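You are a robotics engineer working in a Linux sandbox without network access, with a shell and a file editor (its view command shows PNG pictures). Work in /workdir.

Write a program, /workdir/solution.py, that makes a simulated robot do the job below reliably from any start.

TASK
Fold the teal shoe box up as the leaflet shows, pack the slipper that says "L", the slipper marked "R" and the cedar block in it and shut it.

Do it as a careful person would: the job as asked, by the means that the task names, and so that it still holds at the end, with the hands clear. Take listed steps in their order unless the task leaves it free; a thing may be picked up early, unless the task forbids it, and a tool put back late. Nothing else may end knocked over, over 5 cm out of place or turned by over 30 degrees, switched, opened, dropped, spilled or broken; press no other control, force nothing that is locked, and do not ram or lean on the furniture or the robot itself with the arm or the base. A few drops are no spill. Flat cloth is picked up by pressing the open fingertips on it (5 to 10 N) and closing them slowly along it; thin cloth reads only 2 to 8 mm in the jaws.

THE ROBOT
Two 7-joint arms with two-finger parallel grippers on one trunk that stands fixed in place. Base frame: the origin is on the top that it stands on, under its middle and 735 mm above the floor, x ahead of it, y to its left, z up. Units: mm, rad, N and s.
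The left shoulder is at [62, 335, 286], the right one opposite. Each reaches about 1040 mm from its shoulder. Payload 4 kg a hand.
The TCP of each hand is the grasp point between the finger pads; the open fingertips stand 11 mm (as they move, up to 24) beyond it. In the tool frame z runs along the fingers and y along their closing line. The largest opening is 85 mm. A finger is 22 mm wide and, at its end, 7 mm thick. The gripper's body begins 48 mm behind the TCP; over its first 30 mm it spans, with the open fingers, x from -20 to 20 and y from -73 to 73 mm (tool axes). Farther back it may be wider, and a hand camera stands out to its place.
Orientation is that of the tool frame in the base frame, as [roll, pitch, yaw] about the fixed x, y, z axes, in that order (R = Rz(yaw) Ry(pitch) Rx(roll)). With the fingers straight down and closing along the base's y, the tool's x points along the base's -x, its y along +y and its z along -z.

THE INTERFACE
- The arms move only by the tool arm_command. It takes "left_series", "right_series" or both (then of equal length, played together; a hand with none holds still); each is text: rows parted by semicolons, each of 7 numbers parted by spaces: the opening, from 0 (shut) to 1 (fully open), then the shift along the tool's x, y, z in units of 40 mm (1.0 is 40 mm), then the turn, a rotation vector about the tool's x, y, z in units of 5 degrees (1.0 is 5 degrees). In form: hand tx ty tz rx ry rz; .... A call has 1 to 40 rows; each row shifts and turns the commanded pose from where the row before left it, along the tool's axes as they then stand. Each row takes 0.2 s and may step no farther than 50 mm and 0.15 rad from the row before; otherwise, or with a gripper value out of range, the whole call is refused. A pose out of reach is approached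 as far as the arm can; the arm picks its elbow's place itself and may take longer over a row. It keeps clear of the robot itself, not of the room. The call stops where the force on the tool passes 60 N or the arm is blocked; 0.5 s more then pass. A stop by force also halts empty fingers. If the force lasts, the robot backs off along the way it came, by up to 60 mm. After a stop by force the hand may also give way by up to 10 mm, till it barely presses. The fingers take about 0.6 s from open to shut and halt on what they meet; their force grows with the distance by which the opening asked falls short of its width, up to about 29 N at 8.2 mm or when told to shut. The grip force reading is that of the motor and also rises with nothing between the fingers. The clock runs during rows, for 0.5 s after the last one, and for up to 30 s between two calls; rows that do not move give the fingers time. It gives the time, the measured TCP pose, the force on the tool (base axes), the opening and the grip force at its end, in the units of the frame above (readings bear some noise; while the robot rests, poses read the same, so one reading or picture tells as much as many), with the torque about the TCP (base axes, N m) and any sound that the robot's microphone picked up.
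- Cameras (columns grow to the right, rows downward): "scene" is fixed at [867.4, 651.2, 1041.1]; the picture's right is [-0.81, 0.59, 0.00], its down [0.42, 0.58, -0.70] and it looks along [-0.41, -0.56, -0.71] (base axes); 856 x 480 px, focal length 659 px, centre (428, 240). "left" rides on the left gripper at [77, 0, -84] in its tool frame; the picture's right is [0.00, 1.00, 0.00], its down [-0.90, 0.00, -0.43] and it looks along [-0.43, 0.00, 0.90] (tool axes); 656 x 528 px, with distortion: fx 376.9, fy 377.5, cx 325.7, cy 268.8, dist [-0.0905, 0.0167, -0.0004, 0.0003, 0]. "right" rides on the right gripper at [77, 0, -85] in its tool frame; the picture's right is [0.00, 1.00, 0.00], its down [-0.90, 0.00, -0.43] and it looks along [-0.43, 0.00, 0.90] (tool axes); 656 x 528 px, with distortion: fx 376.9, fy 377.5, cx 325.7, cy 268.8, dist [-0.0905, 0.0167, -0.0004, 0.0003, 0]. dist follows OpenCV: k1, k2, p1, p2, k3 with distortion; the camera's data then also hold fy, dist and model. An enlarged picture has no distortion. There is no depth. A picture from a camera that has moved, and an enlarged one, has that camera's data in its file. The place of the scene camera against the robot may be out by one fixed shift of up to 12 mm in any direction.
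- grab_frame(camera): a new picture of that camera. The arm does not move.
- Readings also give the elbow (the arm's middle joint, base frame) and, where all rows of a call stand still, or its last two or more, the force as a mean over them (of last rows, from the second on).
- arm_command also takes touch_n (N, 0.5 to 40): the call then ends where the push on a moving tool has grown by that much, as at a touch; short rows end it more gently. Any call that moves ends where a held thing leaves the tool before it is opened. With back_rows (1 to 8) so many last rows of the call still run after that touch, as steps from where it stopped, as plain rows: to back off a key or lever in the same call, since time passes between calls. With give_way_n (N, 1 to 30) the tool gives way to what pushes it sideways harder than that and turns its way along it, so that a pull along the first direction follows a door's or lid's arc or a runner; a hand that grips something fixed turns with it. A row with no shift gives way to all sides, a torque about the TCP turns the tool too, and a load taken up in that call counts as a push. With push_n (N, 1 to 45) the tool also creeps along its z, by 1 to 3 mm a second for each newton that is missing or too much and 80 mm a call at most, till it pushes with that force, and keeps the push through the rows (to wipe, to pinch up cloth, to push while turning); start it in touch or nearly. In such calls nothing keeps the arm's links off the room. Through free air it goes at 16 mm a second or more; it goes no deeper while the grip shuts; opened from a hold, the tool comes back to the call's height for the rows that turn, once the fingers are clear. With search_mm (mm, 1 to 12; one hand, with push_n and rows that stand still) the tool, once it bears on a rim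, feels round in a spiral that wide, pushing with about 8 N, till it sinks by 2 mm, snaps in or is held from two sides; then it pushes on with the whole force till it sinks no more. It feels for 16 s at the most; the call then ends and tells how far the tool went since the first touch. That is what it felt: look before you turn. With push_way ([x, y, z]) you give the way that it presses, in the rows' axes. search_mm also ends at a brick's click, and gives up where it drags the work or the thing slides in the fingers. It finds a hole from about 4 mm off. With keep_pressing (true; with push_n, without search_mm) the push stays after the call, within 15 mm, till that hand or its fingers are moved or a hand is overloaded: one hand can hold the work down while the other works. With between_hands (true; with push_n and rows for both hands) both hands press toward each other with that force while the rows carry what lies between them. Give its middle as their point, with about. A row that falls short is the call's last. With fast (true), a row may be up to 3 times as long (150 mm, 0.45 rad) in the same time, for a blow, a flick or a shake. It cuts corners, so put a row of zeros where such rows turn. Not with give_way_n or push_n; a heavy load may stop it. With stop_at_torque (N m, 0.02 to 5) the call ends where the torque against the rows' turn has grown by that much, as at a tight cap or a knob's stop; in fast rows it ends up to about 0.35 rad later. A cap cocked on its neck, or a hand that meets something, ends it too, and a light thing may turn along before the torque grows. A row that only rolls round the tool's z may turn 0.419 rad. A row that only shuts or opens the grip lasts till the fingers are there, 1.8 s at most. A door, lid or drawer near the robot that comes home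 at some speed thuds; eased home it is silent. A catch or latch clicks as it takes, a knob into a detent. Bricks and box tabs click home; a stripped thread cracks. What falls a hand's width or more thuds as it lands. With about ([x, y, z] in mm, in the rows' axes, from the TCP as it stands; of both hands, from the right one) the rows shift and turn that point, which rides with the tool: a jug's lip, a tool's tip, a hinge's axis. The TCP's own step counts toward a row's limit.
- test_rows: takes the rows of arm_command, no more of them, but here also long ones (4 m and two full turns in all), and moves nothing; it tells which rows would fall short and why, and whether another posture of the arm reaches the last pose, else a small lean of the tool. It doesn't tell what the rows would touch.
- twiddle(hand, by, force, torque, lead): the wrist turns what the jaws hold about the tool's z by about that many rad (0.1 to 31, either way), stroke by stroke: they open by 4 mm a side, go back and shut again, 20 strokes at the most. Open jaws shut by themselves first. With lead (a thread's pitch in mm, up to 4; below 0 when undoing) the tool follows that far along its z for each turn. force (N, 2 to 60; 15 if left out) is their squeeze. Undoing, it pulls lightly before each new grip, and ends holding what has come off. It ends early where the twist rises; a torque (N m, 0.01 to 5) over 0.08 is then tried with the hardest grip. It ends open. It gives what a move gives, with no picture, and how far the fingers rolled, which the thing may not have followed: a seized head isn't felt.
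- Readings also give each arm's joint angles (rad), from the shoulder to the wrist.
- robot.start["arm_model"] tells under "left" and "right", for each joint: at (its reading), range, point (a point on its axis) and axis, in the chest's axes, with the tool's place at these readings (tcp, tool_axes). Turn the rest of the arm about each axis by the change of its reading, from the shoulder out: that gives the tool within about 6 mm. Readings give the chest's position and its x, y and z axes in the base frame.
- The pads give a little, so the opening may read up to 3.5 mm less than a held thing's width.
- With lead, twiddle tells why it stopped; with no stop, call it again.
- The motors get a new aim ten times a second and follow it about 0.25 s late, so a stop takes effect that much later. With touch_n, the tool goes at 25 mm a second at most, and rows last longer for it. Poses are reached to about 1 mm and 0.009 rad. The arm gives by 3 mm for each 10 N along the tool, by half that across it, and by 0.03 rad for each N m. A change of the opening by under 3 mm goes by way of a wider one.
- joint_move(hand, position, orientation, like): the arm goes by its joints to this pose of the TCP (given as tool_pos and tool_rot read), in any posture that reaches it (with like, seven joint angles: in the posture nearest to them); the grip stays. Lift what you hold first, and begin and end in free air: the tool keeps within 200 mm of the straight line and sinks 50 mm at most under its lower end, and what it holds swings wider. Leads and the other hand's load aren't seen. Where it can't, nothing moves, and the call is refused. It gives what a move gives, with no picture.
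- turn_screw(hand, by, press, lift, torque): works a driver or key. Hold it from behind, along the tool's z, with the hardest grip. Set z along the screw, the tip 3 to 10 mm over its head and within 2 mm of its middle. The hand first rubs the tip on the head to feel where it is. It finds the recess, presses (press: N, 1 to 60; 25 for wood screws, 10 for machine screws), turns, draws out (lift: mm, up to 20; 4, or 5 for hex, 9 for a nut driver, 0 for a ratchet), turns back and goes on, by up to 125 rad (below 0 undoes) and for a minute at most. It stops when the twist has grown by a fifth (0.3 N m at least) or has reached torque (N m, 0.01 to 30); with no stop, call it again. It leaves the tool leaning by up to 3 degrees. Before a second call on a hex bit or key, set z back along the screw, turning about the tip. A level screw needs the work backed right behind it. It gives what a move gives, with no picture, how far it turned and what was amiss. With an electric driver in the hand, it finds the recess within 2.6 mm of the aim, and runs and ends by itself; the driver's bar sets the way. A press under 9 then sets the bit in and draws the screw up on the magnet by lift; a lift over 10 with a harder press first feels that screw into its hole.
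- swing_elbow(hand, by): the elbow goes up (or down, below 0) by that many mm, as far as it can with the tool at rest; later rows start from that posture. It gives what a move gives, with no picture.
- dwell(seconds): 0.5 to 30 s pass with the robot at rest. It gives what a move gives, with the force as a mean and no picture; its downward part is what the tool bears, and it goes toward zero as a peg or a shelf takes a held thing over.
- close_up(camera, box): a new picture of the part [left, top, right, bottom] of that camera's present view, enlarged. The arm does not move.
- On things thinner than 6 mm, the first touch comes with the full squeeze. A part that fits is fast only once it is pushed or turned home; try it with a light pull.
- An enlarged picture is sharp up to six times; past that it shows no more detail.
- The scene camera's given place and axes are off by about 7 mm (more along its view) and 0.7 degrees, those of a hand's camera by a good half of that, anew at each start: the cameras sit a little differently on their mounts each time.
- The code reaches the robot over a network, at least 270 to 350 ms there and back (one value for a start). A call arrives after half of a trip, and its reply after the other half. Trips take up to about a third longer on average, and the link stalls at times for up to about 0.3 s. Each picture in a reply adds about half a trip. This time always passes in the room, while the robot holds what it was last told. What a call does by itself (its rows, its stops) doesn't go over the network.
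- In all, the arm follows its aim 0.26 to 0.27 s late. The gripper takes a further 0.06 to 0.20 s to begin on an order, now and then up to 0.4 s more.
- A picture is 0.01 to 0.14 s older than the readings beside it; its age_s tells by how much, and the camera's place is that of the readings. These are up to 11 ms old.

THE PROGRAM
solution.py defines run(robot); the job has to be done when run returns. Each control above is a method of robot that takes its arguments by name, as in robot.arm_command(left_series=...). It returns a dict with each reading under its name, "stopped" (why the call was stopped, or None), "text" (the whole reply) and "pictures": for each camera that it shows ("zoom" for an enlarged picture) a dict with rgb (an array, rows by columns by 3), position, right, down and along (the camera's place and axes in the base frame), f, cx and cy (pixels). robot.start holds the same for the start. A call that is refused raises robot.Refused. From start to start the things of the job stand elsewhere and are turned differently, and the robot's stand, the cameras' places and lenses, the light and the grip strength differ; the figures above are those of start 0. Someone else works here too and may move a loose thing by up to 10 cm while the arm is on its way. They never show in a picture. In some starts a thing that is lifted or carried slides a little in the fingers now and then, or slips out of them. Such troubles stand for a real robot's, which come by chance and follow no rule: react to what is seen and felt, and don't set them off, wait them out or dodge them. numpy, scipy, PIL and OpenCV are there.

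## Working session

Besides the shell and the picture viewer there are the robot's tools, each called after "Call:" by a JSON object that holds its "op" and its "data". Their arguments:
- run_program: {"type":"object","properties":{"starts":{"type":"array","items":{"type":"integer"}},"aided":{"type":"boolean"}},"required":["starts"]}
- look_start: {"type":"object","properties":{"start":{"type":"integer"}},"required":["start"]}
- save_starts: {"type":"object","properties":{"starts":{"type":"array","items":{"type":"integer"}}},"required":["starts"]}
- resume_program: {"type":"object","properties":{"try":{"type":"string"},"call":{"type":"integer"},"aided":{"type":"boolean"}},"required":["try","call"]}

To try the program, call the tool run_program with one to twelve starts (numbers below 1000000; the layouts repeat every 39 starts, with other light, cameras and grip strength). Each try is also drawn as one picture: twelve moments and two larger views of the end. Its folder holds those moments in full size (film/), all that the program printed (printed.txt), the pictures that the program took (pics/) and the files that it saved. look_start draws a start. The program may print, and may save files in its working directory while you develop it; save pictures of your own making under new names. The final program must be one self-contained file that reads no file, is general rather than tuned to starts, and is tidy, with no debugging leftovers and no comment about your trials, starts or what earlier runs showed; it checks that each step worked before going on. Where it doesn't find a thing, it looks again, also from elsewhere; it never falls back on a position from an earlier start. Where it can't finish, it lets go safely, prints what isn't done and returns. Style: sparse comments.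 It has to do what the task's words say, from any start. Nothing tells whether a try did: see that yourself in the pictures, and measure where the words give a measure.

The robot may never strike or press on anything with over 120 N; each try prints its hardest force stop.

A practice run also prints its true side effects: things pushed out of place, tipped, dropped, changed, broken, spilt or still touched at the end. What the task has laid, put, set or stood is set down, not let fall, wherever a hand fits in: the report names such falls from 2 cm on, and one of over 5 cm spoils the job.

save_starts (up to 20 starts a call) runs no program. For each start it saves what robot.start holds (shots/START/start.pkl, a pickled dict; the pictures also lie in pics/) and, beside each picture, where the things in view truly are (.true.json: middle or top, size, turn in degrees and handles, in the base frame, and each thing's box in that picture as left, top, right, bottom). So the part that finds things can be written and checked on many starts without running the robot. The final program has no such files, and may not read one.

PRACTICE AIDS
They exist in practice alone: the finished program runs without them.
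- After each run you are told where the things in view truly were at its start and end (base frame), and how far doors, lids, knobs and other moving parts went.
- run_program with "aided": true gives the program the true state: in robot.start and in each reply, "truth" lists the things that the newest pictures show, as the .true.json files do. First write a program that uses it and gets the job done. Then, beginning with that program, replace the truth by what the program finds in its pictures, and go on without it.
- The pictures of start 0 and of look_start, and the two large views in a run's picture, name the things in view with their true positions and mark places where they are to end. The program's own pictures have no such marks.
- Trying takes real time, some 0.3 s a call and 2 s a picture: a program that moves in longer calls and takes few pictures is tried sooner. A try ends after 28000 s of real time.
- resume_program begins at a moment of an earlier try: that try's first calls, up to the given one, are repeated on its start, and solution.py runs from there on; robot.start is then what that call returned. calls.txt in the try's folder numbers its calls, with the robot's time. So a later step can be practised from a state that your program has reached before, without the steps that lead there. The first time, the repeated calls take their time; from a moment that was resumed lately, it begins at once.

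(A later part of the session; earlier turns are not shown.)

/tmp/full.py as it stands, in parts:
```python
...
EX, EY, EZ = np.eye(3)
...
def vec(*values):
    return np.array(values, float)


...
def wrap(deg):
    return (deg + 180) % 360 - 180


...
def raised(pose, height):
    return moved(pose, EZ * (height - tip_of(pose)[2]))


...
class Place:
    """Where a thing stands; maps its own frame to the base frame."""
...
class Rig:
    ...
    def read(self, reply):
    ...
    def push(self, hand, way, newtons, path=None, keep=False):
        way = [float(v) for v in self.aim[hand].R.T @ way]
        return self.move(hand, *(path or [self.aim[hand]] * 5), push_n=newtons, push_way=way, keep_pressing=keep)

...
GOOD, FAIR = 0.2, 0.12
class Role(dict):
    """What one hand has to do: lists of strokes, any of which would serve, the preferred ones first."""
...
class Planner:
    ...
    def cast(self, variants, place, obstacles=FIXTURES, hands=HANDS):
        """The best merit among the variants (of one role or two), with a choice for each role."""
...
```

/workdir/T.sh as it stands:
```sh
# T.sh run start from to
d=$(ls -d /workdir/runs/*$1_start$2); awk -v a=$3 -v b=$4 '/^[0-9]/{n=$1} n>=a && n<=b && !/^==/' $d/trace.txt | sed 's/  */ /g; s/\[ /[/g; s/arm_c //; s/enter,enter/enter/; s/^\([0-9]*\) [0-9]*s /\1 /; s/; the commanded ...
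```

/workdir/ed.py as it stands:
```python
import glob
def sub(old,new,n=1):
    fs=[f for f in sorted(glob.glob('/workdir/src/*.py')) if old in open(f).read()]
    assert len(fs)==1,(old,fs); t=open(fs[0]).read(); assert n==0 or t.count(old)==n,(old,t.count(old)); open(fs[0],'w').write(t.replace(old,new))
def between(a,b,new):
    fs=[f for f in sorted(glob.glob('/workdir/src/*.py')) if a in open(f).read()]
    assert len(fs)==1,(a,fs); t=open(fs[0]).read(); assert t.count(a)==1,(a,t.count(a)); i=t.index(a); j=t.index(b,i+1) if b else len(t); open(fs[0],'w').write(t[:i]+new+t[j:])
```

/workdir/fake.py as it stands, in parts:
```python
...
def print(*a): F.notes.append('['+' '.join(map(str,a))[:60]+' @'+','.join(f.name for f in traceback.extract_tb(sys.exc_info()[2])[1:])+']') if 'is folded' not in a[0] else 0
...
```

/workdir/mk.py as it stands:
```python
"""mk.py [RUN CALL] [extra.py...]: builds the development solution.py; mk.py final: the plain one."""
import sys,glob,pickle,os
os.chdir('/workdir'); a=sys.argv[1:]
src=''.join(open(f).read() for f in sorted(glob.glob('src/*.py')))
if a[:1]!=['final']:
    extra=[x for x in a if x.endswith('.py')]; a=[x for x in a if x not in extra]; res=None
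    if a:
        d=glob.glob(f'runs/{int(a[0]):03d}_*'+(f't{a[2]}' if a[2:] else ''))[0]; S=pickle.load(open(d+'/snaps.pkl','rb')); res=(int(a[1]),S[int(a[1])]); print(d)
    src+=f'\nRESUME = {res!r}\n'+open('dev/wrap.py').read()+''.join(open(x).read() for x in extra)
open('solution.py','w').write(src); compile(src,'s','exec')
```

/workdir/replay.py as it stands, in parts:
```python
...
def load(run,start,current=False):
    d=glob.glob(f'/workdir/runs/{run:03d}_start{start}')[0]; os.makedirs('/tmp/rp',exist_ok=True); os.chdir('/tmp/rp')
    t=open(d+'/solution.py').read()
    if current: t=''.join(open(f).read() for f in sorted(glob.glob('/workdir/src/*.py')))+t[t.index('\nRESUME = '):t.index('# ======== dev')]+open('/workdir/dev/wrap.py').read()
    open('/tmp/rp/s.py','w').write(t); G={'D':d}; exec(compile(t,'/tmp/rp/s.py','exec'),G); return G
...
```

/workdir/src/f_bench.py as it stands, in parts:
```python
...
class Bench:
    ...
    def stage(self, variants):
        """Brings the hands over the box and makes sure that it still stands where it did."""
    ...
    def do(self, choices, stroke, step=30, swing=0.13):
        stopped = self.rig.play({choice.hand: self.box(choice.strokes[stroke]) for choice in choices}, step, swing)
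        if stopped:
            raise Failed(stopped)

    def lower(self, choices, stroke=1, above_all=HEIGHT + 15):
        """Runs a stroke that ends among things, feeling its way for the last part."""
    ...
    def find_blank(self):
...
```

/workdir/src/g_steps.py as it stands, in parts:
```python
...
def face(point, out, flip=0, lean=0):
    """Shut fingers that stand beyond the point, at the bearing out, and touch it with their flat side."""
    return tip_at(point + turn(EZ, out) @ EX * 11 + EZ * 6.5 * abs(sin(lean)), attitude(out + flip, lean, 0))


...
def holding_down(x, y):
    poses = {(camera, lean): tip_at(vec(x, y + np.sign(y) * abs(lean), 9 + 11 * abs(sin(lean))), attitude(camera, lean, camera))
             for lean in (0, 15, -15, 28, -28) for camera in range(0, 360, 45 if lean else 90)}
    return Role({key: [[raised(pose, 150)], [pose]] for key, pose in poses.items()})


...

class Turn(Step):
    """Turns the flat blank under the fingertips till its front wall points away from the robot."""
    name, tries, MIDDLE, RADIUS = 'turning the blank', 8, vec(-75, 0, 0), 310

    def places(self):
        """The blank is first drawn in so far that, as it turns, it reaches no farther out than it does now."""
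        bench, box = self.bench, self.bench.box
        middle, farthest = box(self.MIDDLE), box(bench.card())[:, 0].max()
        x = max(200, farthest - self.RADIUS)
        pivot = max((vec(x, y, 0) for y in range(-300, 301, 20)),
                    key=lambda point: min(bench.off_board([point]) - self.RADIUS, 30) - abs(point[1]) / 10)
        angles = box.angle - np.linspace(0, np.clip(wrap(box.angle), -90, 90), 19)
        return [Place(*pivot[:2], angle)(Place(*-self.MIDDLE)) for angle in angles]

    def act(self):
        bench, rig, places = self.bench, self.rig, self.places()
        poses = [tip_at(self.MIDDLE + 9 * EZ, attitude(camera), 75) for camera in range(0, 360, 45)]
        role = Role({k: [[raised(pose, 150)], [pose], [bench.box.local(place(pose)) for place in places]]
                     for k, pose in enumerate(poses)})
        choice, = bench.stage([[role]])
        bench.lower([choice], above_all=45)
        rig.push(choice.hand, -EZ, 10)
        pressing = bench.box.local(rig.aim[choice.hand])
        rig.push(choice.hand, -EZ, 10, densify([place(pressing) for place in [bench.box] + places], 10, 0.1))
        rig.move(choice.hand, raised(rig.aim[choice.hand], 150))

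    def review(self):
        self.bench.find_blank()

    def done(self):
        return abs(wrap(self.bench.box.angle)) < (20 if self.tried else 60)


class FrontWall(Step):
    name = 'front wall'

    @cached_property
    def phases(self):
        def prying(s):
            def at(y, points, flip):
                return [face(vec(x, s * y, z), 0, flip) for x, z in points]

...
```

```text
truly, at the start (base frame, mm): teal shoe box middle [300.0, 171.0, 2.0], turned 91.0 degrees; slipper middle [180.0, 558.0, 25.0], turned 16.0 degrees; teal shoe box inside top [296.0, 171.0, 3.0], turned 91.0 degrees; slipper middle [204.0, 468.0, 25.0], turned 13.0 degrees; cedar block middle [322.0, 548.0, 17.0], turned -71.0 degrees; teal shoe box left front ear middle [412.0, 35.0, 2.0], turned to -0.0 degrees (shut 90.0, open 0.0); teal shoe box left outer wall middle [303.0, 26.0, 2.0], turned to 0.0 degrees (shut 90.0, open 0.0); teal shoe box left wall top middle [304.0, -14.0, 2.0], turned to 0.0 degrees (shut 90.0, open 0.0); teal shoe box left inner wall middle [305.0, -53.0, 2.0], turned to 0.0 degrees (shut 90.0, open 0.0); teal shoe box front wall middle [411.0, 173.0, 2.0], turned to 0.0 degrees (shut 90.0, open 0.0); teal shoe box left back ear middle [194.0, 30.0, 2.0], turned to 0.0 degrees (shut 90.0, open 0.0); white work board middle [235.0, 524.0, 4.0], turned -75.0 degrees; teal shoe box right inner wall middle [296.0, 395.0, 2.0], turned to 0.0 degrees (shut 90.0, open 0.0); teal shoe box back wall middle [190.0, 169.0, 2.0], turned to -0.0 degrees (shut 90.0, open 0.0); teal shoe box right wall top middle [297.0, 356.0, 2.0], turned to 0.0 degrees (shut 90.0, open 0.0); teal shoe box right front ear middle [407.0, 312.0, 2.0], turned to -0.0 degrees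 (shut 90.0, open 0.0)
truly, at the end (base frame, mm): teal shoe box right wall top middle [362.0, 196.0, 74.0], turned to 94.8 degrees (shut 90.0, open 0.0); teal shoe box left wall top middle [329.0, -11.0, 74.0], turned to 94.8 degrees (shut 90.0, open 0.0); teal shoe box right lid wing middle [358.0, 189.0, 44.0], turned to 88.6 degrees (shut 90.0, open 0.0); teal shoe box left lid wing middle [328.0, -4.0, 44.0], turned to 88.6 degrees (shut 90.0, open 0.0); teal shoe box right front ear middle [402.0, 190.0, 37.0], turned to 89.6 degrees (shut 90.0, open 0.0); teal shoe box left front ear middle [369.0, -18.0, 37.0], turned to 89.6 degrees (shut 90.0, open 0.0); teal shoe box right outer wall middle [362.0, 200.0, 38.0], turned to 89.7 degrees (shut 90.0, open 0.0); teal shoe box left outer wall middle [329.0, -15.0, 38.0], turned to 89.7 degrees (shut 90.0, open 0.0); teal shoe box right inner wall middle [361.0, 193.0, 38.0], turned to 85.2 degrees (shut 90.0, open 0.0); teal shoe box left inner wall middle [330.0, -8.0, 38.0], turned to 85.2 degrees (shut 90.0, open 0.0); teal shoe box lid middle [342.0, 93.0, 72.0], turned to 93.1 degrees (shut 90.0, open 0.0); teal shoe box front wall middle [419.0, 81.0, 38.0], turned to 89.6 degrees (shut 90.0, open 0.0); teal shoe box tuck flap middle [414.0, 82.0, 37.0], turned to 86.4 degrees (shut 90.0, open 0.0); teal shoe box back wall middle [271.0, 104.0, 38.0], turned to 88.8 degrees (shut 90.0, open 0.0)
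truly, parts that move: teal shoe box left front ear turns from 90 (shut) to 0 (open) degrees: -0 at the start, -78.8 to 166.7 on the way, 89.6 at the end; teal shoe box left outer wall turns from 90 (shut) to 0 (open) degrees: 0 at the start, 0 to 90 on the way, 89.7 at the end; teal shoe box left wall top turns from 90 (shut) to 0 (open) degrees: 0 at the start, 0 to 155.3 on the way, 94.8 at the end; teal shoe box left inner wall turns from 90 (shut) to 0 (open) degrees: 0 at the start, 0 to 100.6 on the way, 85.2 at the end; teal shoe box front wall turns from 90 (shut) to 0 (open) degrees: 0 at the start, 0 to 162.4 on the way, 89.6 at the end; teal shoe box left back ear turns from 90 (shut) to 0 (open) degrees: 0 at the start, 0 to 168.5 on the way, 89.6 at the end; teal shoe box right inner wall turns from 90 (shut) to 0 (open) degrees: 0 at the start, 0 to 98.6 on the way, 85.2 at the end; teal shoe box back wall turns from 90 (shut) to 0 (open) degrees: -0 at the start, -0.4 to 91.8 on the way, 88.8 at the end
The box is folded, packed and shut.

start 33: the program ran to its end; ended at 861 s after 363 calls; force stops 0; side effects: none; picture: runs/062_start33/film.png
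truly, at the start (base frame, mm): teal shoe box middle [270.0, 160.0, 2.0], turned 104.0 degrees; slipper middle [219.0, 648.0, 25.0], turned -73.0 degrees; teal shoe box inside top [266.0, 159.0, 3.0], turned 104.0 degrees; slipper middle [129.0, 623.0, 25.0], turned -76.0 degrees; cedar block middle [211.0, 505.0, 17.0], turned -160.0 degrees; teal shoe box left front ear middle [409.0, 52.0, 2.0], turned to -0.0 degrees (shut 90.0, open 0.0); teal shoe box left outer wall middle [305.0, 20.0, 2.0], turned to 0.0 degrees (shut 90.0, open 0.0); teal shoe box left wall top middle [314.0, -19.0, 2.0], turned to 0.0 degrees (shut 90.0, open 0.0); teal shoe box left inner wall middle [324.0, -57.0, 2.0], turned to 0.0 degrees (shut 90.0, open 0.0); teal shoe box front wall middle [377.0, 187.0, 2.0], turned to 0.0 degrees (shut 90.0, open 0.0); teal shoe box left back ear middle [197.0, -1.0, 2.0], turned to 0.0 degrees (shut 90.0, open 0.0); teal shoe box back wall middle [162.0, 134.0, 2.0], turned to -0.0 degrees (shut 90.0, open 0.0); white work board middle [186.0, 592.0, 4.0], turned -164.0 degrees; teal shoe box right front ear middle [342.0, 321.0, 2.0], turned to -0.0 degrees (shut 90.0, open 0.0); teal shoe box left lid wing middle [85.0, -14.0, 2.0], turned to 0.0 degrees (shut 90.0, open 0.0); teal shoe box right outer wall middle [235.0, 301.0, 2.0], turned to 0.0 degrees (shut 90.0, open 0.0)
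truly, at the end (base frame, mm): teal shoe box left wall top middle [334.0, -15.0, 74.0], turned to 94.7 degrees (shut 90.0, open 0.0); teal shoe box right wall top middle [363.0, 193.0, 74.0], turned to 94.7 degrees (shut 90.0, open 0.0); teal shoe box left lid wing middle [331.0, -7.0, 44.0], turned to 88.5 degrees (shut 90.0, open 0.0); teal shoe box right lid wing middle [358.0, 186.0, 44.0], turned to 89.2 degrees (shut 90.0, open 0.0); teal shoe box left front ear middle [374.0, -20.0, 37.0], turned to 89.6 degrees (shut 90.0, open 0.0); teal shoe box right front ear middle [403.0, 188.0, 37.0], turned to 89.6 degrees (shut 90.0, open 0.0); teal shoe box left outer wall middle [333.0, -18.0, 38.0], turned to 89.7 degrees (shut 90.0, open 0.0); teal shoe box right outer wall middle [363.0, 197.0, 38.0], turned to 89.6 degrees (shut 90.0, open 0.0); teal shoe box left inner wall middle [334.0, -12.0, 38.0], turned to 85.4 degrees (shut 90.0, open 0.0); teal shoe box right inner wall middle [362.0, 190.0, 38.0], turned to 84.7 degrees (shut 90.0, open 0.0); teal shoe box lid middle [344.0, 90.0, 72.0], turned to 93.9 degrees (shut 90.0, open 0.0); teal shoe box front wall middle [422.0, 79.0, 38.0], turned to 89.6 degrees (shut 90.0, open 0.0); teal shoe box tuck flap middle [417.0, 80.0, 37.0], turned to 85.5 degrees (shut 90.0, open 0.0); teal shoe box back wall middle [274.0, 100.0, 38.0], turned to 87.9 degrees (shut 90.0, open 0.0)
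truly, parts that move: teal shoe box left front ear turns from 90 (shut) to 0 (open) degrees: -0 at the start, -78.8 to 168 on the way, 89.6 at the end; teal shoe box left outer wall turns from 90 (shut) to 0 (open) degrees: 0 at the start, 0 to 90.3 on the way, 89.7 at the end; teal shoe box left wall top turns from 90 (shut) to 0 (open) degrees: 0 at the start, 0 to 148.6 on the way, 94.7 at the end; teal shoe box left inner wall turns from 90 (shut) to 0 (open) degrees: 0 at the start, 0 to 105.3 on the way, 85.4 at the end; teal shoe box front wall turns from 90 (shut) to 0 (open) degrees: 0 at the start, 0 to 162.6 on the way, 89.6 at the end; teal shoe box left back ear turns from 90 (shut) to 0 (open) degrees: 0 at the start, 0 to 170.1 on the way, 89.6 at the end; teal shoe box back wall turns from 90 (shut) to 0 (open) degrees: -0 at the start, -0.2 to 91.8 on the way, 87.9 at the end; teal shoe box right front ear turns from 90 (shut) to 0 (open) degrees: -0 at the start, -78.8 to 167.6 on the way, 89.6 at the end
cedar block: it slipped out of the fingers
The box is folded, packed and shut.

start 35: the program ran to its end; ended at 789 s after 334 calls; force stops 0; side effects: none; picture: runs/062_start35/film.png
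truly, at the start (base frame, mm): teal shoe box middle [329.0, -294.0, 2.0], turned 69.0 degrees; slipper middle [355.0, 163.0, 25.0], turned -146.0 degrees; teal shoe box inside top [325.0, -292.0, 3.0], turned 69.0 degrees; slipper middle [303.0, 241.0, 25.0], turned -149.0 degrees; cedar block middle [216.0, 128.0, 17.0], turned 127.0 degrees; teal shoe box front wall middle [432.0, -334.0, 2.0], turned to 0.0 degrees (shut 90.0, open 0.0); teal shoe box right front ear middle [482.0, -205.0, 2.0], turned to -0.0 degrees (shut 90.0, open 0.0); teal shoe box right outer wall middle [382.0, -159.0, 2.0], turned to 0.0 degrees (shut 90.0, open 0.0); teal shoe box right wall top middle [397.0, -122.0, 2.0], turned to 0.0 degrees (shut 90.0, open 0.0); teal shoe box right inner wall middle [411.0, -85.0, 2.0], turned to 0.0 degrees (shut 90.0, open 0.0); teal shoe box left front ear middle [380.0, -463.0, 2.0], turned to -0.0 degrees (shut 90.0, open 0.0); teal shoe box left outer wall middle [276.0, -429.0, 2.0], turned to 0.0 degrees (shut 90.0, open 0.0); teal shoe box back wall middle [226.0, -253.0, 2.0], turned to -0.0 degrees (shut 90.0, open 0.0); teal shoe box right back ear middle [278.0, -125.0, 2.0], turned to 0.0 degrees (shut 90.0, open 0.0); white work board middle [291.0, 177.0, 4.0], turned 123.0 degrees; teal shoe box left wall top middle [261.0, -466.0, 2.0], turned to 0.0 degrees (shut 90.0, open 0.0)
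truly, at the end (base frame, mm): teal shoe box left wall top middle [342.0, -255.0, 74.0], turned to 94.8 degrees (shut 90.0, open 0.0); teal shoe box right wall top middle [326.0, -46.0, 74.0], turned to 94.5 degrees (shut 90.0, open 0.0); teal shoe box left lid wing middle [338.0, -248.0, 44.0], turned to 89.2 degrees (shut 90.0, open 0.0); teal shoe box right lid wing middle [324.0, -53.0, 44.0], turned to 88.9 degrees (shut 90.0, open 0.0); teal shoe box left front ear middle [382.0, -252.0, 37.0], turned to 89.6 degrees (shut 90.0, open 0.0); teal shoe box right front ear middle [366.0, -43.0, 37.0], turned to 89.6 degrees (shut 90.0, open 0.0); teal shoe box left outer wall middle [342.0, -259.0, 38.0], turned to 89.6 degrees (shut 90.0, open 0.0); teal shoe box right outer wall middle [326.0, -42.0, 38.0], turned to 89.7 degrees (shut 90.0, open 0.0); teal shoe box left inner wall middle [341.0, -252.0, 38.0], turned to 84.7 degrees (shut 90.0, open 0.0); teal shoe box right inner wall middle [326.0, -49.0, 38.0], turned to 85.2 degrees (shut 90.0, open 0.0); teal shoe box lid middle [330.0, -151.0, 72.0], turned to 93.4 degrees (shut 90.0, open 0.0); teal shoe box front wall middle [408.0, -145.0, 38.0], turned to 89.8 degrees (shut 90.0, open 0.0); teal shoe box tuck flap middle [403.0, -145.0, 37.0], turned to 86.1 degrees (shut 90.0, open 0.0); teal shoe box back wall middle [259.0, -156.0, 38.0], turned to 88.4 degrees (shut 90.0, open 0.0); white work board middle [291.0, 177.0, 4.0], turned 123.0 degrees
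truly, parts that move: teal shoe box front wall turns from 90 (shut) to 0 (open) degrees: 0 at the start, 0 to 162.3 on the way, 89.8 at the end; teal shoe box right front ear turns from 90 (shut) to 0 (open) degrees: -0 at the start, -78.8 to 167.1 on the way, 89.6 at the end; teal shoe box right outer wall turns from 90 (shut) to 0 (open) degrees: 0 at the start, 0 to 90.3 on the way, 89.7 at the end; teal shoe box right wall top turns from 90 (shut) to 0 (open) degrees: 0 at the start, 0 to 156.2 on the way, 94.5 at the end; teal shoe box right inner wall turns from 90 (shut) to 0 (open) degrees: 0 at the start, 0 to 98.6 on the way, 85.2 at the end; teal shoe box left front ear turns from 90 (shut) to 0 (open) degrees: -0 at the start, -78.8 to 167.4 on the way, 89.6 at the end; teal shoe box left outer wall turns from 90 (shut) to 0 (open) degrees: 0 at the start, 0 to 89.9 on the way, 89.6 at the end; teal shoe box back wall turns from 90 (shut) to 0 (open) degrees: -0 at the start, -0.3 to 91.8 on the way, 88.4 at the end
The box is folded, packed and shut.

start 37: the program ran to its end; ended at 801 s after 328 calls; force stops 0; side effects: none; picture: runs/062_start37/film.png
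truly, at the start (base frame, mm): teal shoe box middle [321.0, -252.0, 2.0], turned 114.0 degrees; slipper middle [267.0, 330.0, 25.0], turned 14.0 degrees; teal shoe box inside top [317.0, -253.0, 3.0], turned 114.0 degrees; slipper middle [288.0, 239.0, 25.0], turned 11.0 degrees; cedar block middle [409.0, 315.0, 17.0], turned -73.0 degrees; teal shoe box front wall middle [422.0, -207.0, 2.0], turned to 0.0 degrees (shut 90.0, open 0.0); teal shoe box left front ear middle [477.0, -335.0, 2.0], turned to -0.0 degrees (shut 90.0, open 0.0); teal shoe box right front ear middle [365.0, -81.0, 2.0], turned to -0.0 degrees (shut 90.0, open 0.0); teal shoe box left outer wall middle [379.0, -384.0, 2.0], turned to 0.0 degrees (shut 90.0, open 0.0); white work board middle [322.0, 294.0, 4.0], turned -77.0 degrees; teal shoe box left wall top middle [395.0, -421.0, 2.0], turned to 0.0 degrees (shut 90.0, open 0.0); teal shoe box left inner wall middle [411.0, -457.0, 2.0], turned to 0.0 degrees (shut 90.0, open 0.0); teal shoe box right outer wall middle [262.0, -119.0, 2.0], turned to 0.0 degrees (shut 90.0, open 0.0); teal shoe box back wall middle [219.0, -296.0, 2.0], turned to -0.0 degrees (shut 90.0, open 0.0); teal shoe box right wall top middle [246.0, -82.0, 2.0], turned to 0.0 degrees (shut 90.0, open 0.0); teal shoe box left back ear middle [277.0, -423.0, 2.0], turned to 0.0 degrees (shut 90.0, open 0.0)
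truly, at the end (base frame, mm): teal shoe box right wall top middle [343.0, 104.0, 74.0], turned to 94.8 degrees (shut 90.0, open 0.0); teal shoe box left wall top middle [342.0, -106.0, 74.0], turned to 94.7 degrees (shut 90.0, open 0.0); teal shoe box right lid wing middle [339.0, 96.0, 44.0], turned to 89.2 degrees (shut 90.0, open 0.0); teal shoe box left lid wing middle [338.0, -99.0, 44.0], turned to 89.2 degrees (shut 90.0, open 0.0); teal shoe box left front ear middle [383.0, -106.0, 38.0], turned to 89.6 degrees (shut 90.0, open 0.0); teal shoe box right front ear middle [384.0, 104.0, 38.0], turned to 89.6 degrees (shut 90.0, open 0.0); teal shoe box right outer wall middle [343.0, 107.0, 38.0], turned to 89.6 degrees (shut 90.0, open 0.0); teal shoe box left outer wall middle [342.0, -110.0, 38.0], turned to 89.6 degrees (shut 90.0, open 0.0); teal shoe box right inner wall middle [343.0, 100.0, 38.0], turned to 84.7 degrees (shut 90.0, open 0.0); teal shoe box left inner wall middle [342.0, -103.0, 38.0], turned to 84.7 degrees (shut 90.0, open 0.0); teal shoe box lid middle [338.0, -1.0, 72.0], turned to 94.1 degrees (shut 90.0, open 0.0); teal shoe box front wall middle [417.0, -1.0, 38.0], turned to 88.6 degrees (shut 90.0, open 0.0); teal shoe box tuck flap middle [412.0, -1.0, 37.0], turned to 85.2 degrees (shut 90.0, open 0.0); teal shoe box back wall middle [267.0, -1.0, 38.0], turned to 87.7 degrees (shut 90.0, open 0.0); white work board middle [322.0, 294.0, 4.0], turned -77.0 degrees
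truly, parts that move: teal shoe box front wall turns from 90 (shut) to 0 (open) degrees: 0 at the start, 0 to 162.1 on the way, 88.6 at the end; teal shoe box left front ear turns from 90 (shut) to 0 (open) degrees: -0 at the start, -78.8 to 167.6 on the way, 89.6 at the end; teal shoe box right front ear turns from 90 (shut) to 0 (open) degrees: -0 at the start, -78.8 to 165.3 on the way, 89.6 at the end; teal shoe box left outer wall turns from 90 (shut) to 0 (open) degrees: 0 at the start, 0 to 90.3 on the way, 89.6 at the end; teal shoe box left wall top turns from 90 (shut) to 0 (open) degrees: 0 at the start, 0 to 155.9 on the way, 94.7 at the end; teal shoe box left inner wall turns from 90 (shut) to 0 (open) degrees: 0 at the start, 0 to 100.4 on the way, 84.7 at the end; teal shoe box right outer wall turns from 90 (shut) to 0 (open) degrees: 0 at the start, 0 to 90 on the way, 89.6 at the end; teal shoe box back wall turns from 90 (shut) to 0 (open) degrees: -0 at the start, -0.3 to 91.8 on the way, 87.7 at the end
The box is folded, packed and shut.
```

```bash
cd /workdir && rm -rf old/src5 && cp -r src old/src5; cut -c1-200 runs/062_start36/log.txt | head -40; sh T.sh 062 36 18 45 | cut -c1-220
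```

```text
#12 calibrated s0.97 [-0.8 -2.   4.2  0.1 -0.1 -0.1] [-0.5  7.2 -6.3 -0.2 -0.4 -0.1]
#14 things L(287,-303,-82.1) e(1,-2,2) R(194,-316,-81.6) e(2,-1,-1) k(258,-443,-167.0) e(-1,2,0)
#14 survey (154,125,-170.5) err(-0.0,-0.8,-0.5)
#14 36s TURNING THE BLANK 
#21 >> act stopped in row 3 (right hand): the held thing left the tool; the commanded pose is now the measured one
#36 calibrated s0.97 [-0.5 -2.3  4.   0.1 -0.1 -0.1] [-0.6  7.6 -6.1 -0.2 -0.3 -0.1]
#36 turned (147,127,-170.1) err(-0.3,-1.2,-0.1)
#36 96s TURNING THE BLANK 1
#42 >> act,push stopped in row 7 (right hand): the held thing left the tool; the commanded pose is now the measured one
#44 >> act stopped in row 3 (right hand): the held thing left the tool; the commanded pose is now the measured one
#59 calibrated s0.97 [-0.5 -2.1  4.1  0.2 -0.1 -0.1] [-0.6  7.3 -6.1 -0.2 -0.3 -0.1]
#59 turned (140,127,-169.8) err(0.4,-0.6,0.2)
#59 160s TURNING THE BLANK 2
#66 >> act stopped in row 3 (right hand): the held thing left the tool; the commanded pose is now the measured one
#81 calibrated s0.97 [-0.2 -2.1  3.8  0.2 -0.1 -0.1] [-0.6  7.1 -6.2 -0.3 -0.3 -0.1]
#81 turned (135,128,-169.4) err(-0.0,-0.8,-0.4)
#81 220s TURNING THE BLANK 3
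#88 >> act stopped in row 3 (right hand): the held thing left the tool; the commanded pose is now the measured one
#103 calibrated s0.97 [ 0.1 -1.9  3.5  0.2 -0.2 -0.1] [-0.6  7.4 -6.1 -0.3 -0.3 -0.1]
#103 turned (133,127,-169.2) err(0.0,-0.4,-0.2)
#103 280s TURNING THE BLANK 4
#110 >> act stopped in row 2 (right hand): the held thing left the tool; the commanded pose is now the measured one
#125 calibrated s0.97 [ 0.  -1.9  3.7  0.2 -0.1 -0.1] [-1.   7.1 -6.1 -0.2 -0.3 -0.1]
#125 turned (132,128,-169.0) err(-0.2,-0.6,-0.0)
#125 339s TURNING THE BLANK 5
#132 >> act stopped in row 3 (right hand): the held thing left the tool; the commanded pose is now the measured one
#147 calibrated s0.97 [-0.1 -1.9  3.7  0.2 -0.1 -0.2] [-0.6  7.2 -6.3 -0.3 -0.3 -0.1]
#147 turned (131,128,-168.8) err(0.5,-0.7,0.2)
#147 398s TURNING THE BLANK 6
#154 >> act stopped in row 2 (right hand): the held thing left the tool; the commanded pose is now the measured one
#169 calibrated s0.96 [ 0.1 -2.2  3.7  0.2 -0.1 -0.2] [-0.7  7.2 -6.3 -0.3 -0.3 -0.1]
#169 turned (131,127,-168.7) err(-0.1,-0.3,0.3)
#169 457s TURNING THE BLANK 7
#176 >> act stopped in row 3 (right hand): the held thing left the tool; the commanded pose is now the measured one
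#191 calibrated s0.97 [ 0.4 -1.8  3.7  0.2 -0.2 -0.2] [-0.6  7.3 -6.1 -0.2 -0.3 -0.1]
#191 turned (130,128,-168.7) err(0.8,-1.0,0.3)
#191 PRINT Stopped, as 8 attempts have failed. Not done: turning the blank, front wall, back ears, front ears, inner side walls, outer side walls, back and side walls, slipper L, slipper R, cedar bloc
#195 end 523s cpu 13
18 act,lower r [-76.1 -0.3 10.3] g75.2 F[-0.4 0.9 -0.1] {'touch_n': 8} 
19 act,push r [-76.4 -0.3 2.9] g76.6 F[1.3 2.4 10.4] {'push_n': 10} 
20 act,push r [-63.7 -7.7 2.3] g76.6 F[-0.9 -0.8 10.3] {'push_n': 10} 
21 act r [-63.1 -8.6 28.5] g78.5 F[-2.6 -2.1 4.3] ['stopped in row 3 (right hand): the held thing left the tool
22 act r [-60.3 -4.7 148.6] g75.0 F[0.2 -0.4 0.1] 
 enter [('left', (-138.54906732254756, 0), 0.29)]
 enter [('right', (400, 150, 0), 0.29)]
26 review,find_blank,look,enter,park,enter,travel r [-143.3 637.7 341.9] g75.0 F[-0.7 -0.3 0.4] 
27 joint review,find_blank,look,enter,park,enter,arrive,jump r [-142.1 637.1 339.9] g75.0 F[-0.1 0. -0.2] 
28 review,find_blank,look,enter,travel l [-27. 51.2 351.9] g85.5 F[0.1 -0.6 0.2] 
 enter [('left', (41.45093267745243, 0), 0.29)]
30 review,find_blank,look,enter,travel l [-143.2 -22.8 352.4] g85.5 F[0.2 0.4 -0.5] 
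 enter [('right', (-21.53258615544381, 0), 0.29)]
 enter [('left', (400, 0, 90), 0.29)]
32 review,find_blank,look,enter,park,enter,travel l [-273.5 -162.8 342. ] g85.5 F[-0.8 0.5 1.1] 
33 review,find_blank,look,enter,travel r [-143.3 51.4 351.8] g85.1 F[0.6 -0.2 0.3] 
 enter [('right', (158.46741384455618, 0), 0.29)]
35 review,find_blank,look,enter,travel r [-26.8 -24.1 350.6] g85.1 F[0.7 -0.2 -0.1] 
 enter [('right', 2, 0.27)]
37 act,stage,enter,travel r [-75.4 -0.9 149. ] g75.3 F[0.1 -0.5 0.4] 
 refined (146,128,-170.2) moved 1.6 share 0.96
39 act,lower r [-75.7 -1.2 55.5] g75.3 F[-1.1 -0.2 0.5] 
40 act,lower r [-74.4 1.2 8.2] g75.3 F[0. 0. 0.4] {'touch_n': 8} 
41 act,push r [-75.5 -0.9 3. ] g75.8 F[-0.6 0.6 10. ] {'push_n': 10} 
42 act,push r [-64. -2.1 3.3] g74.7 F[-2.1 0.8 2.1] {'push_n': 10} ['stopped in row 7 (right hand): the held thing left the tool
43 act,push r [-60.1 -5.3 1.7] g76.1 F[0. 0.1 9.5] {'push_n': 10} 
44 act r [-60.5 -4.4 25.4] g78.4 F[0.4 0.3 1. ] ['stopped in row 3 (right hand): the held thing left the tool
45 act r [-62.5 -0.2 150.3] g75.6 F[0. 0.1 -0.4] 
 enter [('left', (-137.408148999301, 0), 0.29)]
 enter [('right', (400, 150, 0), 0.29)]
```

View /workdir/runs/062_start36/film.png

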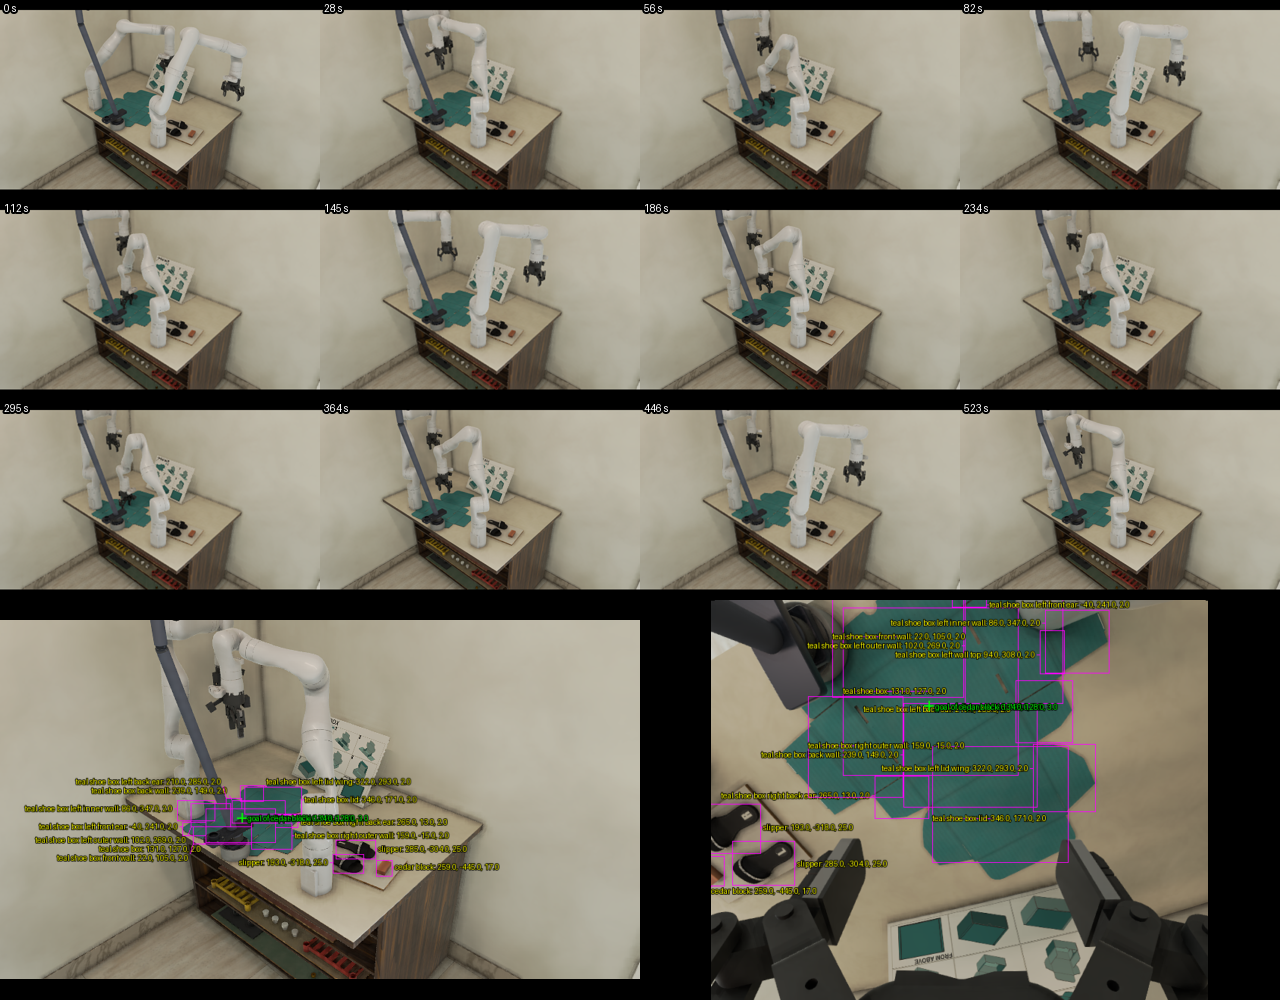

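```bash
cd /workdir && python3 - <<'E'
exec(open('/workdir/ed.py').read())
s=open('src/g_steps.py').read()
a=s.index('class Turn(Step):'); b=s.index('class FrontWall(Step):')
s=s[:a]+'''class Turn(Step):
    """Turns the flat blank till its front wall points ahead: one hand pins its middle, the other pushes an edge round."""
    name, tries, PIN = 'turning the blank', 8, vec(-64, 0, 0)
    EDGES = (-69, -235, 180), (-320, 93, 90), (104, -175, -90), (69, 220, 0)

    def pushing(self, by):
        s, role = np.sign(by), Role()
        for (x, y, out), flip in itertools.product(self.EDGES, (0, 180)):
            touch = face(vec(x, s * y, -0.5) - self.PIN, s * out, flip)
            arc = [Place(*self.PIN[:2], a)(touch) for a in (*np.linspace(-3 * s, by, 12), by - 2 * s)]
            role[x, flip] = [[raised(arc[0], 150)], [raised(arc[0], 5)], arc, [raised(arc[-1], 150)]]
        return role

    def act(self):
        bench = self.bench
        for most in (60, 45, 30, 15):
            variants = [[self.pushing(np.clip(wrap(-bench.box.angle), -most, most)), holding_down(*self.PIN[:2])]]
            if bench.planner.cast(variants, bench.box)[0] >= FAIR:
                break
        worker, holder = bench.stage(variants)
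        bench.lower([worker, holder], above_all=45)
        self.rig.push(holder.hand, -EZ, 8, keep=True)
        bench.do([worker], 2, 10)
        bench.do([worker], 3)
        bench.do([holder], 0)

    def review(self):
        self.bench.find_blank()

    def done(self):
        return abs(wrap(self.bench.box.angle)) < (20 if self.tried else 60)


'''+s[b:]
open('src/g_steps.py','w').write(s)
E
python3 mk.py; python3 -c "
import json
for t in json.load(open('/workdir/shots/36/pics/000_scene.true.json')):
    if 'leaflet' in t['name']: print(t)
" 2>&1 | tail -3; grep -n "Turn" fake.py
```

```text
    if 'leaflet' in t['name']: print(t)
                    ~^^^^^^^^
TypeError: string indices must be integers, not 'str'
89:wrap_(Turn,'act',lambda s:(setattr(F,'box',s.places()[-1]),F.notes.append('turn(%d,%d,%d)'%(*F.box.c[:2],F.box.angle))),lambda s:setattr(F,'tag','turn'))
```

Call:
{"op": "run_program", "data": {"starts": [36,38,8], "aided": true}}

```text
start 36: the program ran to its end; ended at 1226 s after 516 calls; force stops 0; side effects: none; picture: runs/063_start36/film.png
truly, at the start (base frame, mm): teal shoe box middle [154.0, 124.0, 2.0], turned -80.0 degrees; slipper middle [285.0, -304.0, 25.0], turned -80.0 degrees; slipper middle [193.0, -318.0, 25.0], turned -83.0 degrees; cedar block middle [259.0, -445.0, 17.0], turned -167.0 degrees; box leaflet middle [636.0, 53.0, 133.0], turned -93.0 degrees; teal shoe box right lid wing middle [393.0, 38.0, 2.0], turned to 0.0 degrees (shut 90.0, open 0.0); teal shoe box right back ear middle [285.0, 6.0, 2.0], turned to 0.0 degrees (shut 90.0, open 0.0); teal shoe box lid middle [370.0, 161.0, 2.0], turned to 0.0 degrees (shut 90.0, open 0.0); teal shoe box right inner wall middle [192.0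, -97.0, 2.0], turned to 0.0 degrees (shut 90.0, open 0.0); teal shoe box tuck flap middle [474.0, 179.0, 2.0], turned to -0.0 degrees (shut 90.0, open 0.0); teal shoe box right wall top middle [185.0, -58.0, 2.0], turned to 0.0 degrees (shut 90.0, open 0.0); teal shoe box right outer wall middle [179.0, -19.0, 2.0], turned to 0.0 degrees (shut 90.0, open 0.0); teal shoe box back wall middle [263.0, 143.0, 2.0], turned to -0.0 degrees (shut 90.0, open 0.0); white work board middle [246.0, -356.0, 4.0], turned -171.0 degrees
truly, at the end (base frame, mm): teal shoe box right wall top middle [341.0, 109.0, 74.0], turned to 94.8 degrees (shut 90.0, open 0.0); teal shoe box left wall top middle [342.0, -102.0, 74.0], turned to 94.8 degrees (shut 90.0, open 0.0); teal shoe box right lid wing middle [338.0, 101.0, 44.0], turned to 88.5 degrees (shut 90.0, open 0.0); teal shoe box left lid wing middle [339.0, -94.0, 44.0], turned to 88.6 degrees (shut 90.0, open 0.0); teal shoe box right front ear middle [382.0, 109.0, 37.0], turned to 89.6 degrees (shut 90.0, open 0.0); teal shoe box left front ear middle [383.0, -101.0, 37.0], turned to 89.6 degrees (shut 90.0, open 0.0); teal shoe box right outer wall middle [341.0, 112.0, 38.0], turned to 89.7 degrees (shut 90.0, open 0.0); teal shoe box left outer wall middle [342.0, -105.0, 38.0], turned to 89.7 degrees (shut 90.0, open 0.0); teal shoe box right inner wall middle [341.0, 105.0, 38.0], turned to 85.3 degrees (shut 90.0, open 0.0); teal shoe box left inner wall middle [342.0, -98.0, 38.0], turned to 85.2 degrees (shut 90.0, open 0.0); teal shoe box lid middle [338.0, 4.0, 72.0], turned to 93.7 degrees (shut 90.0, open 0.0); teal shoe box front wall middle [416.0, 4.0, 38.0], turned to 89.1 degrees (shut 90.0, open 0.0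); teal shoe box tuck flap middle [411.0, 4.0, 37.0], turned to 85.7 degrees (shut 90.0, open 0.0); teal shoe box back wall middle [266.0, 3.0, 38.0], turned to 88.1 degrees (shut 90.0, open 0.0); box leaflet middle [643.0, 50.0, 133.0], turned -92.0 degrees; white work board middle [246.0, -356.0, 4.0], turned -171.0 degrees
truly, parts that move: teal shoe box right lid wing turns from 90 (shut) to 0 (open) degrees: 0 at the start, -2.3 to 94.1 on the way, 88.5 at the end; teal shoe box right back ear turns from 90 (shut) to 0 (open) degrees: 0 at the start, 0 to 169.8 on the way, 89.6 at the end; teal shoe box lid turns from 90 (shut) to 0 (open) degrees: 0 at the start, -20.1 to 93.8 on the way, 93.7 at the end; teal shoe box right inner wall turns from 90 (shut) to 0 (open) degrees: 0 at the start, 0 to 110.4 on the way, 85.3 at the end; teal shoe box tuck flap turns from 90 (shut) to 0 (open) degrees: -0 at the start, -0 to 106.5 on the way, 85.7 at the end; teal shoe box right wall top turns from 90 (shut) to 0 (open) degrees: 0 at the start, -0.1 to 156.1 on the way, 94.8 at the end; teal shoe box right outer wall turns from 90 (shut) to 0 (open) degrees: 0 at the start, 0 to 90 on the way, 89.7 at the end; teal shoe box back wall turns from 90 (shut) to 0 (open) degrees: -0 at the start, -0.2 to 91.8 on the way, 88.1 at the end
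slipper L: it slipped out of the fingers
slipper R: the left hand cannot get to its place
slipper R: the left hand cannot get to its place
slipper R: a hand met something on its way down
The box is folded, packed and shut.

start 38: the program ran to its end; ended at 808 s after 359 calls; force stops 0; side effects: none; picture: runs/063_start38/film.png
truly, at the start (base frame, mm): teal shoe box middle [231.0, 126.0, 2.0], turned 70.0 degrees; slipper middle [189.0, 602.0, 25.0], turned -16.0 degrees; teal shoe box inside top [227.0, 128.0, 3.0], turned 70.0 degrees; slipper middle [162.0, 512.0, 25.0], turned -19.0 degrees; cedar block middle [304.0, 517.0, 17.0], turned -103.0 degrees; teal shoe box front wall middle [335.0, 89.0, 2.0], turned to 0.0 degrees (shut 90.0, open 0.0); teal shoe box right front ear middle [381.0, 220.0, 2.0], turned to -0.0 degrees (shut 90.0, open 0.0); teal shoe box left front ear middle [287.0, -41.0, 2.0], turned to -0.0 degrees (shut 90.0, open 0.0); white work board middle [218.0, 544.0, 4.0], turned -107.0 degrees; teal shoe box right outer wall middle [280.0, 263.0, 2.0], turned to 0.0 degrees (shut 90.0, open 0.0); teal shoe box right wall top middle [294.0, 300.0, 2.0], turned to 0.0 degrees (shut 90.0, open 0.0); teal shoe box right inner wall middle [307.0, 337.0, 2.0], turned to 0.0 degrees (shut 90.0, open 0.0); teal shoe box left outer wall middle [182.0, -10.0, 2.0], turned to 0.0 degrees (shut 90.0, open 0.0); teal shoe box left wall top middle [169.0, -48.0, 2.0], turned to 0.0 degrees (shut 90.0, open 0.0); teal shoe box back wall middle [127.0, 164.0, 2.0], turned to -0.0 degrees (shut 90.0, open 0.0); teal shoe box right back ear middle [175.0, 294.0, 2.0], turned to 0.0 degrees (shut 90.0, open 0.0)
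truly, at the end (base frame, mm): teal shoe box right wall top middle [301.0, 60.0, 74.0], turned to 94.6 degrees (shut 90.0, open 0.0); teal shoe box right lid wing middle [298.0, 52.0, 44.0], turned to 88.9 degrees (shut 90.0, open 0.0); teal shoe box right front ear middle [341.0, 67.0, 37.0], turned to 89.6 degrees (shut 90.0, open 0.0); teal shoe box right outer wall middle [300.0, 64.0, 38.0], turned to 89.6 degrees (shut 90.0, open 0.0); teal shoe box right inner wall middle [301.0, 57.0, 38.0], turned to 85.1 degrees (shut 90.0, open 0.0); teal shoe box lid middle [314.0, -44.0, 72.0], turned to 94.3 degrees (shut 90.0, open 0.0); teal shoe box left wall top middle [337.0, -147.0, 74.0], turned to 94.7 degrees (shut 90.0, open 0.0); teal shoe box front wall middle [392.0, -30.0, 38.0], turned to 89.2 degrees (shut 90.0, open 0.0); teal shoe box tuck flap middle [387.0, -31.0, 37.0], turned to 85.0 degrees (shut 90.0, open 0.0); teal shoe box left lid wing middle [332.0, -140.0, 44.0], turned to 89.2 degrees (shut 90.0, open 0.0); teal shoe box left inner wall middle [336.0, -143.0, 38.0], turned to 84.7 degrees (shut 90.0, open 0.0); teal shoe box left outer wall middle [338.0, -150.0, 38.0], turned to 89.6 degrees (shut 90.0, open 0.0); teal shoe box left front ear middle [377.0, -140.0, 37.0], turned to 89.6 degrees (shut 90.0, open 0.0); teal shoe box back wall middle [244.0, -57.0, 38.0], turned to 87.5 degrees (shut 90.0, open 0.0)
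truly, parts that move: teal shoe box front wall turns from 90 (shut) to 0 (open) degrees: 0 at the start, 0 to 162.3 on the way, 89.2 at the end; teal shoe box right front ear turns from 90 (shut) to 0 (open) degrees: -0 at the start, -78.8 to 167.5 on the way, 89.6 at the end; teal shoe box left front ear turns from 90 (shut) to 0 (open) degrees: -0 at the start, -78.8 to 167.5 on the way, 89.6 at the end; teal shoe box right outer wall turns from 90 (shut) to 0 (open) degrees: 0 at the start, -0.1 to 90.1 on the way, 89.6 at the end; teal shoe box right wall top turns from 90 (shut) to 0 (open) degrees: 0 at the start, 0 to 154.1 on the way, 94.6 at the end; teal shoe box right inner wall turns from 90 (shut) to 0 (open) degrees: 0 at the start, 0 to 100.2 on the way, 85.1 at the end; teal shoe box left outer wall turns from 90 (shut) to 0 (open) degrees: 0 at the start, 0 to 90.2 on the way, 89.6 at the end; teal shoe box left wall top turns from 90 (shut) to 0 (open) degrees: 0 at the start, 0 to 155.8 on the way, 94.7 at the end
The box is folded, packed and shut.

start 8: the program ran to its end; ended at 751 s after 329 calls; force stops 0; side effects: none; picture: runs/063_start8/film.png
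truly, at the start (base frame, mm): teal shoe box middle [299.0, -83.0, 2.0], turned 81.0 degrees; slipper middle [334.0, 324.0, 25.0], turned 178.0 degrees; teal shoe box inside top [295.0, -82.0, 3.0], turned 81.0 degrees; slipper middle [339.0, 418.0, 25.0], turned 175.0 degrees; cedar block middle [201.0, 378.0, 17.0], turned 91.0 degrees; teal shoe box right front ear middle [428.0, 38.0, 2.0], turned to -0.0 degrees (shut 90.0, open 0.0); teal shoe box right outer wall middle [321.0, 61.0, 2.0], turned to 0.0 degrees (shut 90.0, open 0.0); teal shoe box right wall top middle [327.0, 100.0, 2.0], turned to 0.0 degrees (shut 90.0, open 0.0); teal shoe box right inner wall middle [333.0, 139.0, 2.0], turned to 0.0 degrees (shut 90.0, open 0.0); teal shoe box front wall middle [408.0, -99.0, 2.0], turned to 0.0 degrees (shut 90.0, open 0.0); white work board middle [291.0, 373.0, 4.0], turned 87.0 degrees; teal shoe box right back ear middle [212.0, 71.0, 2.0], turned to 0.0 degrees (shut 90.0, open 0.0); teal shoe box back wall middle [189.0, -66.0, 2.0], turned to -0.0 degrees (shut 90.0, open 0.0); teal shoe box right lid wing middle [99.0, 74.0, 2.0], turned to 0.0 degrees (shut 90.0, open 0.0); teal shoe box left front ear middle [386.0, -236.0, 2.0], turned to -0.0 degrees (shut 90.0, open 0.0); teal shoe box left outer wall middle [277.0, -226.0, 2.0], turned to 0.0 degrees (shut 90.0, open 0.0)
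truly, at the end (base frame, mm): teal shoe box left wall top middle [343.0, -104.0, 74.0], turned to 94.7 degrees (shut 90.0, open 0.0); teal shoe box right wall top middle [342.0, 106.0, 74.0], turned to 94.8 degrees (shut 90.0, open 0.0); teal shoe box left lid wing middle [339.0, -96.0, 44.0], turned to 89.1 degrees (shut 90.0, open 0.0); teal shoe box right lid wing middle [338.0, 98.0, 44.0], turned to 89.2 degrees (shut 90.0, open 0.0); teal shoe box right front ear middle [382.0, 106.0, 37.0], turned to 89.6 degrees (shut 90.0, open 0.0); teal shoe box left front ear middle [383.0, -104.0, 37.0], turned to 89.6 degrees (shut 90.0, open 0.0); teal shoe box left outer wall middle [343.0, -108.0, 38.0], turned to 89.6 degrees (shut 90.0, open 0.0); teal shoe box right outer wall middle [342.0, 109.0, 38.0], turned to 89.6 degrees (shut 90.0, open 0.0); teal shoe box left inner wall middle [343.0, -100.0, 38.0], turned to 84.8 degrees (shut 90.0, open 0.0); teal shoe box right inner wall middle [342.0, 102.0, 38.0], turned to 84.7 degrees (shut 90.0, open 0.0); teal shoe box lid middle [338.0, 1.0, 72.0], turned to 94.0 degrees (shut 90.0, open 0.0); teal shoe box front wall middle [417.0, 1.0, 38.0], turned to 89.5 degrees (shut 90.0, open 0.0); teal shoe box tuck flap middle [412.0, 1.0, 37.0], turned to 85.3 degrees (shut 90.0, open 0.0); teal shoe box back wall middle [267.0, 1.0, 38.0], turned to 87.8 degrees (shut 90.0, open 0.0); white work board middle [291.0, 373.0, 4.0], turned 87.0 degrees
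truly, parts that move: teal shoe box right front ear turns from 90 (shut) to 0 (open) degrees: -0 at the start, -78.9 to 167.2 on the way, 89.6 at the end; teal shoe box right outer wall turns from 90 (shut) to 0 (open) degrees: 0 at the start, 0 to 89.9 on the way, 89.6 at the end; teal shoe box right wall top turns from 90 (shut) to 0 (open) degrees: 0 at the start, 0 to 154.1 on the way, 94.8 at the end; teal shoe box right inner wall turns from 90 (shut) to 0 (open) degrees: 0 at the start, 0 to 108.6 on the way, 84.7 at the end; teal shoe box front wall turns from 90 (shut) to 0 (open) degrees: 0 at the start, 0 to 162 on the way, 89.5 at the end; teal shoe box right back ear turns from 90 (shut) to 0 (open) degrees: 0 at the start, 0 to 170.5 on the way, 89.6 at the end; teal shoe box back wall turns from 90 (shut) to 0 (open) degrees: -0 at the start, -0.4 to 91.2 on the way, 87.8 at the end; teal shoe box right lid wing turns from 90 (shut) to 0 (open) degrees: 0 at the start, 0 to 95.1 on the way, 89.2 at the end
The box is folded, packed and shut.
```

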